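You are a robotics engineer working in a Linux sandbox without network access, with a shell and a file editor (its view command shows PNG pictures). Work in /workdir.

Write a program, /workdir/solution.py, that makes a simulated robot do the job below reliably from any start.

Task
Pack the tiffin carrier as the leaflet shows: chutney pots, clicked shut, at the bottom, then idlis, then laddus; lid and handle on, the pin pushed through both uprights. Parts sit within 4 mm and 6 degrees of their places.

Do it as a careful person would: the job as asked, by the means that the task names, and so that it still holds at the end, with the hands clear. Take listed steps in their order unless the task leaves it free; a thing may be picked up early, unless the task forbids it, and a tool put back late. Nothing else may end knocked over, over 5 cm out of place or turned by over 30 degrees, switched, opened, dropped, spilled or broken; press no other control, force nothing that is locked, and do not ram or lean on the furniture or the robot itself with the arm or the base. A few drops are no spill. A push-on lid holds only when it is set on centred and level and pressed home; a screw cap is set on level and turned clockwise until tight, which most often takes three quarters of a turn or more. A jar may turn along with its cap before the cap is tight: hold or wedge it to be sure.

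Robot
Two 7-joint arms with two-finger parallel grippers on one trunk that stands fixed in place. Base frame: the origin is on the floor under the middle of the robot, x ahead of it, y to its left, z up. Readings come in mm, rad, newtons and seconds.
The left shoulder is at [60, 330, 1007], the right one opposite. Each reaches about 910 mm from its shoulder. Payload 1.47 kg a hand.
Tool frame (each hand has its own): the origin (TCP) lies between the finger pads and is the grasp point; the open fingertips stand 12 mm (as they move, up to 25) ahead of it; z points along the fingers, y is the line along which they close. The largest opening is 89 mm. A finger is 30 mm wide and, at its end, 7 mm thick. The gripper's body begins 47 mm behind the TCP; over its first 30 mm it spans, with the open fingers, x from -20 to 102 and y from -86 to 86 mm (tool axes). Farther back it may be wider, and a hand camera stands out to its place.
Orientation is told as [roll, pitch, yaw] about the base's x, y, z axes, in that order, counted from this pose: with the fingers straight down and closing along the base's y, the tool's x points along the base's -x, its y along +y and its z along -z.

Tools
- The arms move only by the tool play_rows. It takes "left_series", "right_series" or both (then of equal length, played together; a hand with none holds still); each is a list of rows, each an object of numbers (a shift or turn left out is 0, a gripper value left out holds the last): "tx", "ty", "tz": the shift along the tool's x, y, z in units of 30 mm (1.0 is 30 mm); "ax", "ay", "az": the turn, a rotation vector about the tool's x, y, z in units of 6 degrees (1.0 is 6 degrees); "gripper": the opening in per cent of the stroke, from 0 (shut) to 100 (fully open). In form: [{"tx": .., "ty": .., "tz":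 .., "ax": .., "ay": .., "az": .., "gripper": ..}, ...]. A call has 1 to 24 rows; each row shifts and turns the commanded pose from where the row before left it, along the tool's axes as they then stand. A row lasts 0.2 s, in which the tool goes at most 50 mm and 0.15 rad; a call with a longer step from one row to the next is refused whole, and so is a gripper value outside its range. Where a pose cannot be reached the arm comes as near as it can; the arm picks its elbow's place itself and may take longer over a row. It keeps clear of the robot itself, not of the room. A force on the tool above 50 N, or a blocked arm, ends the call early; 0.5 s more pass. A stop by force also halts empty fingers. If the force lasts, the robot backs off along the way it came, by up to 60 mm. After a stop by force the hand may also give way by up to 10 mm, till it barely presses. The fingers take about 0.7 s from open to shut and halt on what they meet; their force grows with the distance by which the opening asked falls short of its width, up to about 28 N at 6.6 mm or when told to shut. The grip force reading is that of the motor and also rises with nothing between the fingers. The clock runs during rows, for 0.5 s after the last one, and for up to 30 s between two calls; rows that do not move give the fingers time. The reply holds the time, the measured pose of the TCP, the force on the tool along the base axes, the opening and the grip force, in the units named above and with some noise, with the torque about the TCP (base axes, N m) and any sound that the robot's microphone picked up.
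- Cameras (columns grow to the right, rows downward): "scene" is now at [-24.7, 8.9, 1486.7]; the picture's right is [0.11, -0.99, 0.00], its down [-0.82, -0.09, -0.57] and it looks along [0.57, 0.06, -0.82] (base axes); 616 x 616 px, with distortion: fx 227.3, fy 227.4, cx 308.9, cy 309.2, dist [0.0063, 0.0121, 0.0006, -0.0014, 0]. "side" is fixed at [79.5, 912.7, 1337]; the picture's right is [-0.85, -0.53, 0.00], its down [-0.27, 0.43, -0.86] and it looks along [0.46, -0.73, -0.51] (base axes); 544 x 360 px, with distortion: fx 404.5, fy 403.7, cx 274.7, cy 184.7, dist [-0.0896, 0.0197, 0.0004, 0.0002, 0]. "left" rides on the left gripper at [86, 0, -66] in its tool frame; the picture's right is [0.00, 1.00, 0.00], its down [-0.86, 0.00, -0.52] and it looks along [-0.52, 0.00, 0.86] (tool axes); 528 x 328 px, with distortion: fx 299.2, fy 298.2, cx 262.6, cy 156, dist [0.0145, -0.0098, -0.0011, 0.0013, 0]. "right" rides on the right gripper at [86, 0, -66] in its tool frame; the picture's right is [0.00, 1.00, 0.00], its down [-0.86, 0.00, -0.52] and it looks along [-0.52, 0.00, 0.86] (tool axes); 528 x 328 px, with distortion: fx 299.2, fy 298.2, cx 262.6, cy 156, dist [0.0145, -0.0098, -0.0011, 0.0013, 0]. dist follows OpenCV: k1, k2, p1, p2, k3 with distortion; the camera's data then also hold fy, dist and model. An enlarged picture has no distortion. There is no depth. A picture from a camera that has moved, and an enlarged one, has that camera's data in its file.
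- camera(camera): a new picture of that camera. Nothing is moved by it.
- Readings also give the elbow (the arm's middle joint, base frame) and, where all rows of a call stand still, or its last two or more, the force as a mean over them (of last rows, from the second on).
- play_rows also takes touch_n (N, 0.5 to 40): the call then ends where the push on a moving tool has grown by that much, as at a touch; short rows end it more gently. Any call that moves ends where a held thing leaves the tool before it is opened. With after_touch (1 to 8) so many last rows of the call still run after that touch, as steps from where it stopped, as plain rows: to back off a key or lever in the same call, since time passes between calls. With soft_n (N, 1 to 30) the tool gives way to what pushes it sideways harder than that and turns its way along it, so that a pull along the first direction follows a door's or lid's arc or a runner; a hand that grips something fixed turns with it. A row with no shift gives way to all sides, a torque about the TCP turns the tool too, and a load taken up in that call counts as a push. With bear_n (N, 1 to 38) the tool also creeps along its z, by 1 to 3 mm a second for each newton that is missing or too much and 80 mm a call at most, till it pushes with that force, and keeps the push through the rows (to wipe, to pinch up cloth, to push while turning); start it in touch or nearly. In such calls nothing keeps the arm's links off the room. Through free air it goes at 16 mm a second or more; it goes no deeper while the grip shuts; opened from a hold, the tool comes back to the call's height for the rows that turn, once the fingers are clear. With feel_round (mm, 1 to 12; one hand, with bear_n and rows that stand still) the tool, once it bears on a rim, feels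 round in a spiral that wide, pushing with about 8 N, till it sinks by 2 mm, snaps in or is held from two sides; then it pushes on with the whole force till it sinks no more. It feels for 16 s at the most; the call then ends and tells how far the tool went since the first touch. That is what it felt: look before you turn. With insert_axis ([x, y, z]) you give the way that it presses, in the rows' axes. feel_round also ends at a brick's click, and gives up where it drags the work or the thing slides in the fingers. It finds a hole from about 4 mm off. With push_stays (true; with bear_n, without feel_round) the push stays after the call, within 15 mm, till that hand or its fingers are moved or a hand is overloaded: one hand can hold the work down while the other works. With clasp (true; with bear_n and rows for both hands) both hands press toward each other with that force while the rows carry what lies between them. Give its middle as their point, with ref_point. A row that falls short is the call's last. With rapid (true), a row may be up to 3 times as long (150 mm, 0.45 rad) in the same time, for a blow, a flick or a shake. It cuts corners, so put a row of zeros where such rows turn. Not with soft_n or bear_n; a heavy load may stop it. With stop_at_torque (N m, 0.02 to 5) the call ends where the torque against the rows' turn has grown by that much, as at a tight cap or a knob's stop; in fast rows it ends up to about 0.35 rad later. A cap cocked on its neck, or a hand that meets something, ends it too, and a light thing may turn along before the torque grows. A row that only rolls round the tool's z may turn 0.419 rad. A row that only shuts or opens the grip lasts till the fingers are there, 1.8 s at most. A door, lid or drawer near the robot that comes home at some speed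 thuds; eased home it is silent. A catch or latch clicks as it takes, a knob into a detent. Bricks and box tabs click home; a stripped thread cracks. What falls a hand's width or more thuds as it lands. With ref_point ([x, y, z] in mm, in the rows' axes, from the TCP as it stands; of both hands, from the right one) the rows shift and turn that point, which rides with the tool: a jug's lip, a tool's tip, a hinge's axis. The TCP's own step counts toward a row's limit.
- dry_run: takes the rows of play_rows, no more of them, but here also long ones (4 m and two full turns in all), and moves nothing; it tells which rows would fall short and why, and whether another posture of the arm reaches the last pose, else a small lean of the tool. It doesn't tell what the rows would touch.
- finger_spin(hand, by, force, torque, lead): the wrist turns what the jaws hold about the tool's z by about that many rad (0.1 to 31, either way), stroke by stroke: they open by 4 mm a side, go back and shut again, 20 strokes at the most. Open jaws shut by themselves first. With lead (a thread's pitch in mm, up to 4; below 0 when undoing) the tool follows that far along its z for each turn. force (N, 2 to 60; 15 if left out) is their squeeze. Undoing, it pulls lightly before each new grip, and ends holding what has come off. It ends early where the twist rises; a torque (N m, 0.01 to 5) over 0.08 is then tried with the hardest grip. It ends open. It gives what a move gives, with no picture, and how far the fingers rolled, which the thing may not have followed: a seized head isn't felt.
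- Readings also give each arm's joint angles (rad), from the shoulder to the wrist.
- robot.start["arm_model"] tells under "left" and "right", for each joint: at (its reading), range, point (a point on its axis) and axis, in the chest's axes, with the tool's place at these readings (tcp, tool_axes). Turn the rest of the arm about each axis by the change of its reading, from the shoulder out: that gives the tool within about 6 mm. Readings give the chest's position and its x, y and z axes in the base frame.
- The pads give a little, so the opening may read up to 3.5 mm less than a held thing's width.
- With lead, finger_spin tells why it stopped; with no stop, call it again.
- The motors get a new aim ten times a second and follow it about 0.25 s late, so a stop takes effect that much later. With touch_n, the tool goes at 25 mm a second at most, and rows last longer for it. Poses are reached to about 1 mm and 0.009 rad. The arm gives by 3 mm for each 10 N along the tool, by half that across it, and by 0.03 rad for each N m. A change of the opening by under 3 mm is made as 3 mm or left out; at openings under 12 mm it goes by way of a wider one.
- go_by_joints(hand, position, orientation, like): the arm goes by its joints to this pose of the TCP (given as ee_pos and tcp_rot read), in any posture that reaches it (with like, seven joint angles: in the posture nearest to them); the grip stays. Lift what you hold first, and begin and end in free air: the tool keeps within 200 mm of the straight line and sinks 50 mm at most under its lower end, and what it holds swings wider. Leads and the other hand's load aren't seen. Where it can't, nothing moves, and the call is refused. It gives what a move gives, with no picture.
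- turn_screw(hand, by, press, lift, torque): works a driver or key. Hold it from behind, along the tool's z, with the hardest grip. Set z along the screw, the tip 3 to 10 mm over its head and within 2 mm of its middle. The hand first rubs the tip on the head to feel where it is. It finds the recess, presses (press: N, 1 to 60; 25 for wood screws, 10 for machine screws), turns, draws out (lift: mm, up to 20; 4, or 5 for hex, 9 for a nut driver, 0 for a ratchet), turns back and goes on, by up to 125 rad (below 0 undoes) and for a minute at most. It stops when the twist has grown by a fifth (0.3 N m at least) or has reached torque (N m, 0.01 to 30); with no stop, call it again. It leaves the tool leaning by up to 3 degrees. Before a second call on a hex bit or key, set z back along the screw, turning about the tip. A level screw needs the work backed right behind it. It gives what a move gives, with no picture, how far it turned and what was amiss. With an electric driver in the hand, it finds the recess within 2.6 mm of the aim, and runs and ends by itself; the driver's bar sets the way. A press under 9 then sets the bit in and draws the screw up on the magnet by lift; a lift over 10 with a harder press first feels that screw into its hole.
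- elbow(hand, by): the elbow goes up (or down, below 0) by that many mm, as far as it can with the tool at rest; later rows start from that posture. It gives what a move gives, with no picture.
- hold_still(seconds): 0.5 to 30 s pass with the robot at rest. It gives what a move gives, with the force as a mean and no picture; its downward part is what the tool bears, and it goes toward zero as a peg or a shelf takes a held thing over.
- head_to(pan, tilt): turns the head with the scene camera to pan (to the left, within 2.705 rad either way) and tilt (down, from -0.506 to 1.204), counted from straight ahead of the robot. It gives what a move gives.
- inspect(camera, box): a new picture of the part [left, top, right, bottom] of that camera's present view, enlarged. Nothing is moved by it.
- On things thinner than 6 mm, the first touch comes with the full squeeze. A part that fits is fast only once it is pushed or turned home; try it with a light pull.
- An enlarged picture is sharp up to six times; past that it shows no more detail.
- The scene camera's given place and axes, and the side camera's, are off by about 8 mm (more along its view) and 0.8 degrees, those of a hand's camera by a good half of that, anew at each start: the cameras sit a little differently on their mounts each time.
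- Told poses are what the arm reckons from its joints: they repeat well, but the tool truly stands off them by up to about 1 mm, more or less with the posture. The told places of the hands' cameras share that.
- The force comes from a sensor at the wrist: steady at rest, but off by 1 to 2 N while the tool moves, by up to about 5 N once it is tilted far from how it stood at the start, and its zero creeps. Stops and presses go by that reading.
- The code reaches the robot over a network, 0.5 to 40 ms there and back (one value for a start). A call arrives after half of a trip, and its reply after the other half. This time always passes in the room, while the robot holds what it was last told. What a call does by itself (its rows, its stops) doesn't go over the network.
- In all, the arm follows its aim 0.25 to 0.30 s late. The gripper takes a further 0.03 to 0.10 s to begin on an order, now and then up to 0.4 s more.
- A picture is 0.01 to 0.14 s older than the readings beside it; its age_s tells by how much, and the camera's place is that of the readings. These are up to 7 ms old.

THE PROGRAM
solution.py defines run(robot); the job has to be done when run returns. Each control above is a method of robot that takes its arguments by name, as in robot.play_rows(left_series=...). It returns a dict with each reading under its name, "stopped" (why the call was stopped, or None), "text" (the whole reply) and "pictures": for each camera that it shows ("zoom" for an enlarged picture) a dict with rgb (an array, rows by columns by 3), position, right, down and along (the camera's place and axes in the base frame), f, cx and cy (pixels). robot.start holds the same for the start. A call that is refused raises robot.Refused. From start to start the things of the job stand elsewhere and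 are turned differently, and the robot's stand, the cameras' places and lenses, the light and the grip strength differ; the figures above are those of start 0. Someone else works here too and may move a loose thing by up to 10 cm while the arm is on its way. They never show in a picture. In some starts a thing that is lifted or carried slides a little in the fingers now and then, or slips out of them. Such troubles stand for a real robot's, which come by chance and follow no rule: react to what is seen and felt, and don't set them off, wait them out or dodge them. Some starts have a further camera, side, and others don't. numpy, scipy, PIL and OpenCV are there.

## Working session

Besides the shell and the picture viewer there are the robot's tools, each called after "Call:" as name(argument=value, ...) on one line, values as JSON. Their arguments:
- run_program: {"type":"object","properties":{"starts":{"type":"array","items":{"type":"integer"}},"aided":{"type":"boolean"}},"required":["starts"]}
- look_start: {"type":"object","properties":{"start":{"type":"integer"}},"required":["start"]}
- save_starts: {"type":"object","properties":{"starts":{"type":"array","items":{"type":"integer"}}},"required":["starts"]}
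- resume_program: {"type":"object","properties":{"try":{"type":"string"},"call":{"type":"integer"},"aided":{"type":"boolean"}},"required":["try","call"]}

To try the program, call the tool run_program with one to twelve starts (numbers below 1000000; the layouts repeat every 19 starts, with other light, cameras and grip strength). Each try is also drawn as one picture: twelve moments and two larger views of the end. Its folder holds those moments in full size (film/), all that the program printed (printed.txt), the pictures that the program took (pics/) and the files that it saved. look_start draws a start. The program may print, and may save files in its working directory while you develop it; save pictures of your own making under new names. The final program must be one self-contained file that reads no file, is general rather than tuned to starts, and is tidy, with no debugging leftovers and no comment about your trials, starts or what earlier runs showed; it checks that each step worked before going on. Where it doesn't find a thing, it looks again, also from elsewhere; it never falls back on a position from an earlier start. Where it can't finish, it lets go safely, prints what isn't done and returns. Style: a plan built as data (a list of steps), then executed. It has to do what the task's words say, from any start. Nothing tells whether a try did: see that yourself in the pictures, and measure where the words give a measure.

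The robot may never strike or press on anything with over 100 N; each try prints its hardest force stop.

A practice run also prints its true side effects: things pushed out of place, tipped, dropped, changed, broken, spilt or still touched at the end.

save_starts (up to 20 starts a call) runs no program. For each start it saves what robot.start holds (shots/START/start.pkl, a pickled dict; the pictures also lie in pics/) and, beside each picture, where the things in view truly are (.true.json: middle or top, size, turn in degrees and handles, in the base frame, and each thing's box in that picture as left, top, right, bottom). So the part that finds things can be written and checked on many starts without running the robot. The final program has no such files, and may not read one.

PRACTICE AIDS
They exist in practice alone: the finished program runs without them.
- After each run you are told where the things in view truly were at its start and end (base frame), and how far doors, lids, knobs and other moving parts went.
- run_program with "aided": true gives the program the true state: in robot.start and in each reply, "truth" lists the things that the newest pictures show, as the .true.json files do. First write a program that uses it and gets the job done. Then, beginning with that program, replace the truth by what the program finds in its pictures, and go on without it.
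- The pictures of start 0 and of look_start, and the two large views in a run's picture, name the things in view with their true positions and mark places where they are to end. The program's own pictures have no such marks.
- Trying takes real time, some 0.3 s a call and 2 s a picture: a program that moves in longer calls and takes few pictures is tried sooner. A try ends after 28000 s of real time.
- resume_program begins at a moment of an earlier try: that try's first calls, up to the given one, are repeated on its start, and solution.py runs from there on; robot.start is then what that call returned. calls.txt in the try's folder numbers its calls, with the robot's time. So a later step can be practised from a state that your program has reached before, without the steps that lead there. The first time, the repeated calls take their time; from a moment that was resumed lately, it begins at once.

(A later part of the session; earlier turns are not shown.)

View /tmp/a.png

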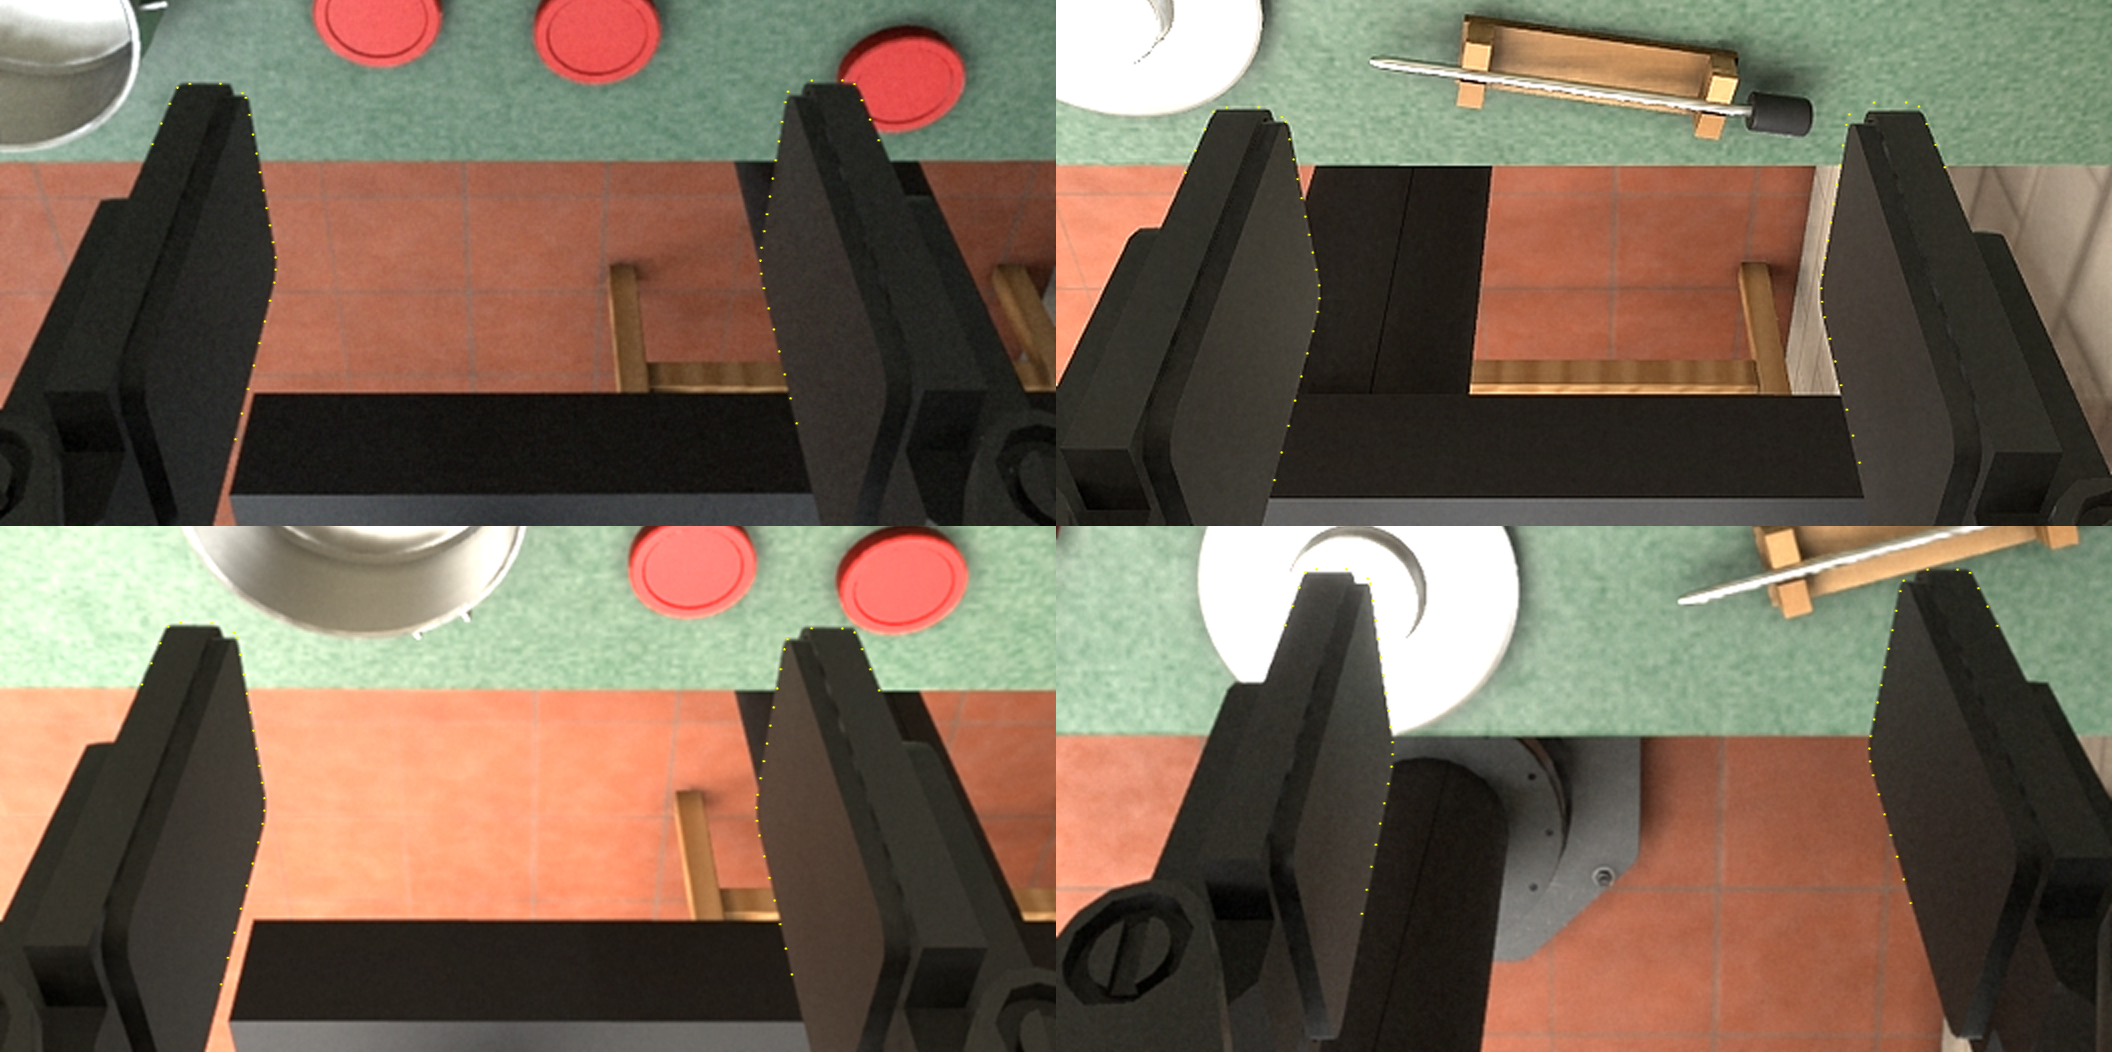

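```bash
cd /workdir && ls -la . src dev && cat src/a_base.py
```

```text
.:
total 56
drwxr-xr-x  8 agent agent  4096 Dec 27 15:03 .
drwxr-xr-x 22 root  root   4096 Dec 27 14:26 ..
drwxr-xr-x  2 agent agent  4096 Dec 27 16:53 dev
drwxr-xr-x  2 agent agent  4096 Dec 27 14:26 pics
drwxr-xr-x 35 agent agent  4096 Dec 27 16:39 runs
drwxr-xr-x 21 agent agent  4096 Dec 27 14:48 shots
-rw-r--r--  1 agent agent 24155 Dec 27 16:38 solution.py
drwxr-xr-x  2 agent agent  4096 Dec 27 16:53 src
drwxr-xr-x  3 agent agent  4096 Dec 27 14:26 start0

dev:
total 92
drwxr-xr-x 2 agent agent 4096 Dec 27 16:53 .
drwxr-xr-x 8 agent agent 4096 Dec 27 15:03 ..
-rw-r--r-- 1 agent agent 3673 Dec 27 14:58 base.py
-rw-r--r-- 1 agent agent 3576 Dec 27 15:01 cal1.py
-rw-r--r-- 1 agent agent 1601 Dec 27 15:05 dbg.py
-rw-r--r-- 1 agent agent  643 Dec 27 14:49 e1.py
-rw-r--r-- 1 agent agent 1517 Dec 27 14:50 e2.py
-rw-r--r-- 1 agent agent 1694 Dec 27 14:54 e3.py
-rw-r--r-- 1 agent agent 1679 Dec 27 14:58 e4.py
-rw-r--r-- 1 agent agent  728 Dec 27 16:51 mont.py
-rw-r--r-- 1 agent agent 3359 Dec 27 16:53 off.py
-rw-r--r-- 1 agent agent 7816 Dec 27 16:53 old_pictures.py
-rw-r--r-- 1 agent agent 4847 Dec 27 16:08 x10.py
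-rw-r--r-- 1 agent agent  668 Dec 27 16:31 x11.py
-rw-r--r-- 1 agent agent 3767 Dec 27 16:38 x12.py
-rw-r--r-- 1 agent agent 2612 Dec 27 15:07 x5.py
-rw-r--r-- 1 agent agent 1841 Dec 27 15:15 x6.py
-rw-r--r-- 1 agent agent 2219 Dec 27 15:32 x7.py
-rw-r--r-- 1 agent agent 1131 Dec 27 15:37 x8.py
-rw-r--r-- 1 agent agent 2764 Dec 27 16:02 x9.py
-rw-r--r-- 1 agent agent 1314 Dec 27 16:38 xlib.py

src:
total 48
drwxr-xr-x 2 agent agent  4096 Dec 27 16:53 .
drwxr-xr-x 8 agent agent  4096 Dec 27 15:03 ..
-rw-r--r-- 1 agent agent  9657 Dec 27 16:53 a_base.py
-rw-r--r-- 1 agent agent 10832 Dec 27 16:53 b_shapes.py
-rw-r--r-- 1 agent agent 15004 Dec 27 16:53 c_sight.py
"""Packs a tiffin carrier as its leaflet shows.

The head camera surveys the table, the hand cameras (calibrated on the table's speckle) measure
each part, and a list of steps is carried out, each checked by sight and by touch.
Units are mm, degrees and newtons, in the robot's base frame unless something else is said.
"""
import itertools
from dataclasses import dataclass, field

import cv2
import numpy as np
from scipy.optimize import least_squares
from scipy.spatial.transform import Rotation


class Trouble(Exception):
    """A step did not go as it should."""


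# ---------------------------------------------------------------- geometry

UP = np.array([0.0, 0.0, 1.0])
FINGERS_DOWN = np.diag([-1.0, 1.0, -1.0])


def wrap(angle, period=360.0):
    return (angle + period / 2) % period - period / 2


def heading(angle):
    return np.array([np.cos(np.radians(angle)), np.sin(np.radians(angle)), 0.0])


def bearing(vector):
    return np.degrees(np.arctan2(vector[1], vector[0]))


def unit(vector):
    return vector / np.linalg.norm(vector, axis=-1, keepdims=True)


def apart(a, b):
    """Distance between two places as seen from above."""
    return float(np.hypot(a[0] - b[0], a[1] - b[1]))


def turned(yaw=0.0, pitch=0.0, roll=0.0):
    return Rotation.from_euler("xyz", [roll, pitch, yaw], degrees=True).as_matrix()


@dataclass
class Pose:
    """A place p and axes R (columns). `a * b` chains poses, `a(points)` carries points over."""
    p: np.ndarray
    R: np.ndarray = field(default_factory=lambda: np.eye(3))

    def __post_init__(self):
        self.p = np.array(self.p, float)

    def __mul__(self, other):
        return Pose(self.p + self.R @ other.p, self.R @ other.R)

    def __call__(self, points):
        return self.p + np.asarray(points, float) @ self.R.T

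    def inverse(self):
        return Pose(-self.R.T @ self.p, self.R.T)

    def shifted(self, by):
        return Pose(self.p + by, self.R)

    def raised(self, by):
        return self.shifted(by * UP)

    def angle_to(self, other):
        return np.degrees(Rotation.from_matrix(self.R.T @ other.R).magnitude())

    @property
    def yaw(self):
        return bearing(self.R[:, 0])

    @property
    def tilt(self):
        return np.degrees(np.arccos(min(1.0, abs(self.R[2, 2]))))


def standing(place, yaw=0.0):
    """Pose of a thing that stands upright."""
    return Pose(place, turned(yaw))


def tool_pose(place, yaw, lean=0.0, roll=0.0):
    """Fingers down and turned by yaw; a positive lean lifts the hand camera."""
    return Pose(place, turned(yaw, lean, roll) @ FINGERS_DOWN)


def tool_angles(pose):
    """Yaw, lean and roll of a tool pose."""
    return Rotation.from_matrix(pose.R @ FINGERS_DOWN).as_euler("xyz", degrees=True)[::-1]


# ---------------------------------------------------------------- the hand and the arm

STROKE = 88.9
LENS = np.array([86.0, 0.0, -66.0])            # the hand camera in the tool frame
GAZE = np.array([-0.517, 0.0, 0.856])
UPPER_ARM, FOREARM, FOREARM_CRANK = 297.7, 351.2, 12.75
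WRIST_BACK, WRIST_SIDE = 247.0, 76.0


def tip_ahead(opening):
    """How far the fingertips stand ahead of the TCP; the fingers swing on 55 mm links."""
    return np.sqrt(55.0 ** 2 - (opening / 2 - 9.0) ** 2) - 30.0


def viewpoint(target, distance, yaw, lean):
    """The tool pose whose camera looks at target from that distance."""
    pose = tool_pose(target, yaw, lean)
    return pose.shifted(-pose.R @ (LENS + distance * GAZE))


class Arm:
    """One arm: what it can reach, and its moves."""

    def __init__(self, robot, readings, side):
        self.robot, self.readings, self.side = robot, readings, side
        model = robot.start["arm_model"][side]
        chest = Pose(readings["chest position"], np.array(readings["chest axes"]).T)
        self.shoulder = chest(model["point"][1])
        self.sense = np.sign(model["axis"][6][2])
        self.aim = self.pose
        self.opening = self.width

    def reading(self, name):
        return np.array(self.readings[f"{self.side}_{name}"], float)

    @property
    def pose(self):
        roll, pitch, yaw = np.degrees(self.reading("tcp_rot"))
        return tool_pose(self.reading("ee_pos"), yaw, pitch, roll)

    @property
    def width(self):
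        return float(self.reading("width"))

    @property
    def squeeze(self):
        return float(self.reading("gripper_force"))

    def twist(self, pose):
        """The tool's yaw counted from the middle of the last joint's range."""
        return wrap(tool_angles(pose)[0] - bearing(pose.p - self.shoulder) - 180.0)

    def slack(self, pose):
        """How easily the arm reaches a pose with its elbow up: below 0 it does not."""
        z = pose.R[:, 2]
        hub = pose.p - WRIST_BACK * z - self.shoulder
        out = unit(hub * [1, 1, 0])
        ahead = unit(out - (out @ z) * z)
        wrist = hub - WRIST_SIDE * ahead
        span = np.linalg.norm(wrist)
        stretch = UPPER_ARM + FOREARM - span - 8.0
        fold = span - 175.0
        if min(stretch, fold) < 0:
            return min(stretch, fold)
        corner = np.arccos((span ** 2 + FOREARM ** 2 - UPPER_ARM ** 2) / (2 * span * FOREARM))
        slope = np.arcsin(wrist[2] / span) - corner - np.radians(FOREARM_CRANK)
        forearm = np.cos(slope) * out + np.sin(slope) * UP
        bend = np.degrees(np.arctan2(forearm @ ahead, forearm @ z))
        skew = np.degrees(np.arctan2(forearm @ np.cross(z, ahead), abs(forearm @ ahead) + 0.2))
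        last = np.degrees(np.arctan2(pose.R[:, 0] @ np.cross(z, ahead), pose.R[:, 0] @ ahead))
        return min(stretch, fold, 2 * (bend - 8.0), 2 * (45.0 - abs(skew)),
                   2 * (158.0 - abs(last) - 0.5 * abs(skew)))

    def between(self, start, goal, parts, twist=None):
        """Poses along the straight way, turning so that the last joint stays within its range."""
        first, last = tool_angles(start), tool_angles(goal)
        twist = self.twist(start) if twist is None else twist
        swing = wrap(bearing(goal.p - self.shoulder) - bearing(start.p - self.shoulder))
        turn = self.twist(goal) - twist + swing
        change = np.array([turn, last[1] - first[1], last[2] - first[2]])
        fractions = parts(np.linalg.norm(goal.p - start.p), np.linalg.norm(change))
        return [tool_pose(start.p + s * (goal.p - start.p), *(first + s * change)) for s in fractions]

    def call(self, control, **arguments):
        reply = getattr(self.robot, control)(**arguments)
        self.readings.update(reply)
        return reply

    def play(self, rows, **options):
        return self.call("play_rows", **{f"{self.side}_series": rows}, **options)

    def follow(self, poses, opening=None, **options):
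        """Goes through the poses, one a row. Returns why it stopped early, or None."""
        for first in range(0, len(poses), 24):
            batch, rows = poses[first:first + 24], []
            for before, after in zip([self.aim] + batch, batch):
                step = before.inverse() * after
                turn = Rotation.from_matrix(step.R).as_rotvec(degrees=True)
                values = map(float, [*(step.p / 30.0), *(turn / 6.0)])
                rows.append(dict(zip(("tx", "ty", "tz", "ax", "ay", "az"), values)))
            if opening is not None:
                rows[0]["gripper"] = float(np.clip(100.0 * opening / STROKE, 0, 100))
                self.opening = opening
            stopped = self.play(rows, **options)["stopped"]
            goal, now = batch[-1], self.pose
            off, askew = np.linalg.norm(now.p - goal.p), now.angle_to(goal)
            drift = Rotation.from_matrix(goal.R.T @ now.R).as_rotvec()
            trust = 1.0 if askew > 1.0 else 0.35
            self.aim = Pose(now.p, goal.R @ Rotation.from_rotvec(trust * drift).as_matrix())
            if stopped or ((off > 8.0 or askew > 3.0) and "bear_n" not in options):
                return stopped or "the arm fell short"
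        return None

    def line(self, goal, speed=200.0, opening=None, **options):
        """Goes straight to a pose, starting and ending gently. Returns why it stopped, or None."""
        def eased(distance, angle):
            count = int(np.ceil(max(distance / (0.2 * speed), angle / min(7.8, speed / 18.0), 1.0)))
            steps = np.ones(count) if count < 3 else np.array([0.4, 0.8] + [1.0] * (count - 2) + [0.8, 0.4])
            return np.cumsum(steps) / steps.sum()

        joint = self.sense * np.degrees(self.reading("joint angles")[6])
        twist = joint + wrap(self.twist(self.aim) - joint)
        return self.follow(self.between(self.aim, goal, eased, twist), opening, **options)

    def go(self, goal, speed=200.0, opening=None, **options):
        """A straight move that is expected to meet nothing."""
        stopped = self.line(goal, speed, opening, **options)
        if stopped:
            raise Trouble(f"the {self.side} hand was stopped on its way: {stopped}")

    def tuck(self):
        """Brings the elbow back up where it has swung out."""
        for _ in range(3):
            across = np.cross(UP, unit((self.pose([0, 0, -WRIST_BACK]) - self.shoulder) * [1, 1, 0]))
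            if abs(across @ (self.reading("elbow") - self.shoulder)) < 70.0:
                return
            self.call("elbow", hand=self.side, by=100.0)
            self.aim = self.pose

    def grip(self, opening):
        self.opening = opening
        return self.play([{"gripper": float(np.clip(100.0 * opening / STROKE, 0, 100))}])

    def force(self):
        """The mean force on the tool at rest."""
        self.call("hold_still", seconds=0.5)
        return self.reading("force")
```

```bash
cd /workdir && cat src/b_shapes.py
```

```text
# ---------------------------------------------------------------- the parts

TIN_OUTER, TIN_INNER, TIN_HEIGHT, TIN_FLOOR, TIN_PITCH = 58.8, 55.7, 48.0, 4.0, 44.0
FRAME_DISC, FRAME_FLOOR, FRAME_HEIGHT = 60.0, 4.0, 180.0
UPRIGHT, UPRIGHT_THICKNESS, HOLE_HEIGHT = 62.0, 3.0, 162.5
POT_RADIUS, POT_HEIGHT, CAP_RADIUS, CAP_HEIGHT = 22.0, 30.0, 24.8, 8.0
LID_RADIUS, KNOB_RADIUS, LID_HEIGHT = 58.5, 24.0, 19.0
BAR_HEIGHT, BAR_RADIUS = 50.0, 9.2
PIN_KNOB, PIN_TIP = 12.5, 161.5                # along the pin from the middle of its knob
FOOD = {"idli": np.array([24.0, 23.0, 11.0]), "laddu": np.array([19.0, 18.0, 17.0])}
TRAY = np.array([121.0, 76.0, 12.0])
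LEAFLET = np.array([150.0, 211.0, 260.0])      # how far it leans back, half its width, its height


def stroke(*corners, weight=1.0, spacing=1.5):
    """Outline samples along straight lines; each row is a point, a direction and a weight."""
    rows = []
    for a, b in itertools.pairwise(np.array(corners, float)):
        length = np.linalg.norm(b - a)
        count = max(1, int(round(length / spacing)))
        points = a + np.outer((np.arange(count) + 0.5) / count, b - a)
        rows.append(np.column_stack([points, np.tile([*(b - a) / length, weight * length / count], (count, 1))]))
    return np.vstack(rows)


def circle(radius, z, spacing=2.0):
    angles = np.linspace(0, 2 * np.pi, max(12, int(2 * np.pi * radius / spacing)), endpoint=False)
    return np.column_stack([radius * np.cos(angles), radius * np.sin(angles), np.full_like(angles, z)])


def ring(radius, z, weight=1.0):
    points = circle(radius, z)
    return np.column_stack([points, np.cross(UP, points) / radius, np.full(len(points), 2.0 * weight)])


def facing(samples, eye, sign=1):
    """The samples on that side of a round thing which faces the eye (or, with sign -1, faces away)."""
    flat = samples[:, :2]
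    return samples[sign * np.sum(flat * (eye[:2] - flat), 1) > 0]


def beside_drum(samples, eye, radius, top):
    """The samples that an upright drum about the origin does not hide."""
    points = samples[:, :3]
    way = (eye - points)[:, :2] * np.clip((top - points[:, 2:]) / np.maximum(eye[2] - points[:, 2:], 1e-3), 0, 1)
    along = np.clip(-np.sum(points[:, :2] * way, 1) / (np.sum(way ** 2, 1) + 1e-9), 0, 1)
    return samples[(np.linalg.norm(points[:, :2] + along[:, None] * way, axis=1) > radius) | (points[:, 2] > top)]


def through_mouth(samples, eye, radius, top):
    """The samples that are seen through the round mouth of a vessel."""
    points = samples[:, :3]
    crossing = points + (eye - points) * (top - points[:, 2:]) / (eye[2] - points[:, 2:])
    return samples[np.linalg.norm(crossing[:, :2], axis=1) < radius]


def contour(cloud, eye, weight=1.0):
    """The silhouette of a convex solid."""
    ahead = unit(cloud.mean(0) - eye)
    right = unit(np.cross(ahead, np.eye(3)[np.abs(ahead).argmin()]))
    rays = cloud - eye
    flat = 1e3 * np.column_stack([rays @ right, rays @ np.cross(ahead, right)]) / (rays @ ahead)[:, None]
    order = cv2.convexHull(flat.astype(np.float32), returnPoints=False).ravel()
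    return stroke(*cloud[np.append(order, order[0])], weight=weight)


def slab(corners, thickness, eye, weight=1.0):
    """The visible edges of a convex plate; thickness is the vector from one face to the other."""
    front, thickness = np.array(corners, float), np.array(thickness, float)
    edges = np.roll(front, -1, 0) - front
    outward = np.cross(edges, thickness)
    outward *= np.sign(np.sum(outward * (front - front.mean(0)), 1))[:, None]
    side_seen = np.sum(outward * (eye - front), 1) > 0
    rows = []
    for face, normal in ((front, -thickness), (front + thickness, thickness)):
        face_seen = normal @ (eye - face[0]) > 0
        rows += [stroke(a, a + edge, weight=weight) for a, edge, seen in zip(face, edges, side_seen) if seen or face_seen]
    return np.vstack(rows + [stroke(a, a + thickness, weight=weight)
                             for a, seen in zip(front, side_seen | np.roll(side_seen, 1)) if seen])


def drum(radius, bottom, top, spacing=4.0):
    """Points on the wall of an upright drum."""
    return np.vstack([circle(radius, z, spacing) for z in np.linspace(bottom, top, int((top - bottom) / spacing) + 2)])


def roller(radius, first, last, z=0.0):
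    """Points on the wall of a drum that lies along x."""
    return drum(radius, first, last, 2.5)[:, ::-1] + z * UP


def block(low, high, spacing=4.0):
    """Points that fill a box."""
    axes = [np.linspace(a, b, int(abs(b - a) / spacing) + 2) for a, b in zip(low, high)]
    return np.stack(np.meshgrid(*axes), -1).reshape(-1, 3)


def bun(half_size, fullness):
    """Points on a round piece of food."""
    levels = [circle(1.0, np.sin(a), 0.17) * [np.cos(a) ** fullness, np.cos(a) ** fullness, 1]
              for a in np.linspace(-1.5, 1.5, 19)]
    return np.vstack(levels) * half_size + half_size[2] * UP


def rounded_rectangle(half_x, half_y, radius, z):
    angles = np.radians(np.arange(7.5, 360, 15))
    arcs = np.column_stack([np.cos(angles), np.sin(angles)])
    flat = np.sign(arcs) * [half_x - radius, half_y - radius] + radius * arcs
    return np.column_stack([flat, np.full(len(flat), z)])


def rim_outline(_eye):
    return np.vstack([ring(TIN_OUTER, TIN_HEIGHT), ring(TIN_INNER, TIN_HEIGHT, 0.5)])


def lug_outline(eye):
    plates = [slab([[sx * 58.5, y, 24], [sx * 67, y, 24], [sx * 67, y, 40], [sx * 58.5, y, 40]], [0, 1.6, 0], eye)
              for sx in (-1, 1) for y in (-11.0, 9.4)]
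    samples = beside_drum(np.vstack(plates), eye, TIN_OUTER, TIN_HEIGHT)
    return samples[(samples[:, 2] > 39.9) | (np.abs(samples[:, 0]) > 66.9)]


def tin_outline(eye):
    floor = through_mouth(ring(55.5, TIN_FLOOR, 0.2), eye, TIN_INNER, TIN_HEIGHT)
    return np.vstack([rim_outline(eye), floor, lug_outline(eye)])


def upright_outline(eye, above=FRAME_FLOOR):
    """The frame's two uprights, from that height up."""
    profile = [(-8, above), (8, above), (8, 173), (3, FRAME_HEIGHT), (-3, FRAME_HEIGHT), (-8, 173)]
    samples = np.vstack([slab([[x - UPRIGHT_THICKNESS / 2, y, z] for y, z in profile], [UPRIGHT_THICKNESS, 0, 0], eye)
                         for x in (-UPRIGHT, UPRIGHT)])
    samples[:, 6] *= np.where(samples[:, 2] > 172.0, 2.0, 0.35)
    return samples[samples[:, 2] > above + 0.1]


def frame_outline(eye):
    return np.vstack([ring(FRAME_DISC, FRAME_FLOOR), upright_outline(eye)])


def pot_outline(eye):
    wall = contour(SOLIDS["pot"][0], eye, 0.5)
    chutney = through_mouth(ring(20.5, 27.0, 0.5), eye, 20.5, POT_HEIGHT)
    return np.vstack([ring(POT_RADIUS, POT_HEIGHT), wall[wall[:, 2] < POT_HEIGHT - 0.1], chutney])


def lid_outline(eye):
    edge = beside_drum(ring(LID_RADIUS, 6.0), eye, KNOB_RADIUS, LID_HEIGHT)
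    return np.vstack([edge, ring(KNOB_RADIUS, LID_HEIGHT), facing(ring(KNOB_RADIUS, 10.5, 0.5), eye)])


def plate_outline(_eye):
    """The top of the handle's plate with its two slots."""
    def oblong(x0, x1, y, weight):
        return stroke(*[[x, side * y, 3.0] for x, side in ((x0, -1), (x1, -1), (x1, 1), (x0, 1), (x0, -1))], weight=weight)

    return np.vstack([oblong(-69, 69, 15, 1.0), oblong(59.4, 64.6, 9, 1.5), oblong(-64.6, -59.4, 9, 1.5)])


def handle_outline(eye):
    return np.vstack([plate_outline(eye), contour(SOLIDS["handle"][1], eye)])


def shaft_outline(eye):
    samples = contour(np.vstack([roller(2.5, PIN_KNOB, PIN_TIP - 5), roller(0.9, PIN_TIP - 0.1, PIN_TIP)]), eye)
    return samples[samples[:, 0] > PIN_KNOB + 4]


def pin_outline(eye):
    return np.vstack([contour(SOLIDS["pin"][0], eye, 2.0), shaft_outline(eye)])


def tray_outline(_eye):
    corners = rounded_rectangle(*TRAY[:2], 18.0, TRAY[2])
    return stroke(*corners, corners[0], spacing=3.0)


def leaflet_outline(_eye):
    back, side, top = LEAFLET
    return stroke([back / 3, -side, top / 3], [0, -side, 0], [0, side, 0], [back / 3, side, top / 3], spacing=4.0)


def silhouette(kind):
    return lambda eye: contour(SOLIDS[kind][0], eye)


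SOLIDS = {
    "frame": [drum(FRAME_DISC, 0, FRAME_FLOOR)]
    + [block([x - 1.5, -8, 0], [x + 1.5, 8, FRAME_HEIGHT]) for x in (-UPRIGHT, UPRIGHT)],
    "tin": [np.vstack([drum(TIN_OUTER, 0, TIN_HEIGHT), drum(TIN_INNER, 20, TIN_HEIGHT, 3.0)])]
    + [block([x, -11, 24], [x + 8, 11, 40]) for x in (-67, 59)],
    "pot": [drum(POT_RADIUS, 0, POT_HEIGHT, 2.5)],
    "cap": [drum(CAP_RADIUS, 0, CAP_HEIGHT, 2.5)],
    "idli": [bun(FOOD["idli"], 0.6)],
    "laddu": [bun(FOOD["laddu"], 1.0)],
    "lid": [np.vstack([drum(LID_RADIUS, 0, 6), circle(42, 9, 5)]), drum(KNOB_RADIUS, 10, LID_HEIGHT)],
    "handle": [block([-69, -15, 0], [69, 15, 3]), roller(BAR_RADIUS, -30, 30, BAR_HEIGHT)]
    + [block([x - 2, -12, 3], [x + 2, 12, BAR_HEIGHT]) for x in (-44, 44)],
    "pin": [roller(8.0, -PIN_KNOB, PIN_KNOB), roller(2.5, PIN_KNOB, PIN_TIP)],
    "tray": [tray_outline(None)[:, :3]],
    "leaflet": [block([0, -1, 0], [1, 1, 0], 0.04) @ [LEAFLET * [1, 0, 1], LEAFLET * [0, 1, 0], [0, 0, 0]]],
}
OUTLINES = {
    "frame": frame_outline, "tin": tin_outline, "pot": pot_outline, "cap": silhouette("cap"),
    "idli": silhouette("idli"), "laddu": silhouette("laddu"), "lid": lid_outline, "handle": handle_outline,
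    "pin": pin_outline, "tray": tray_outline, "leaflet": leaflet_outline,
}


def finger_boxes(opening):
    """The moving parts of the gripper in the tool frame, each as its lowest and highest corner."""
    half, tip = opening / 2, tip_ahead(opening)
    parts = [(16, half, half + 6.5, tip - 40, tip - 2.5), (13.5, half, half + 6.5, tip - 3, tip),
             (8, half, half + 14, tip - 40, tip - 7), (14, half - 4, half + 17, tip - 56, tip - 38),
             (10, half, half + 28, tip - 66, tip - 52), (6, half, half + 46, tip - 84, tip - 62)]
    return np.array([[[-x, min(side * y0, side * y1), z0], [x, max(side * y0, side * y1), z1]]
                     for x, y0, y1, z0, z1 in parts for side in (-1, 1)])


def finger_outline(opening):
    """The silhouette of the two fingertips, as their own camera sees it."""
    half, tip = opening / 2, tip_ahead(opening)

    def plate(half_x, radius, end, y0, y1):
        flat = rounded_rectangle(half_x, 30.0, radius, 0.0)
        return np.vstack([np.column_stack([flat[:, 0], np.full(len(flat), y), flat[:, 1] + end - 30]) for y in (y0, y1)])

    def outline(eye):
        rows = []
        for side in (-1, 1):
            rubber = contour(plate(15.0, 3.0, tip - 1, side * half, side * (half + 1.5)), eye)
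            metal = contour(plate(16.0, 4.0, tip, side * (half + 1.5), side * (half + 6.5)), eye)
            rows.append(rubber[(np.abs(rubber[:, 1]) < half + 0.1) & (rubber[:, 2] > tip - 25)])
            rows.append(metal[(np.abs(metal[:, 1]) > half + 1.6) & (metal[:, 2] > tip - 14)])
        return np.vstack(rows)

    return outline
```

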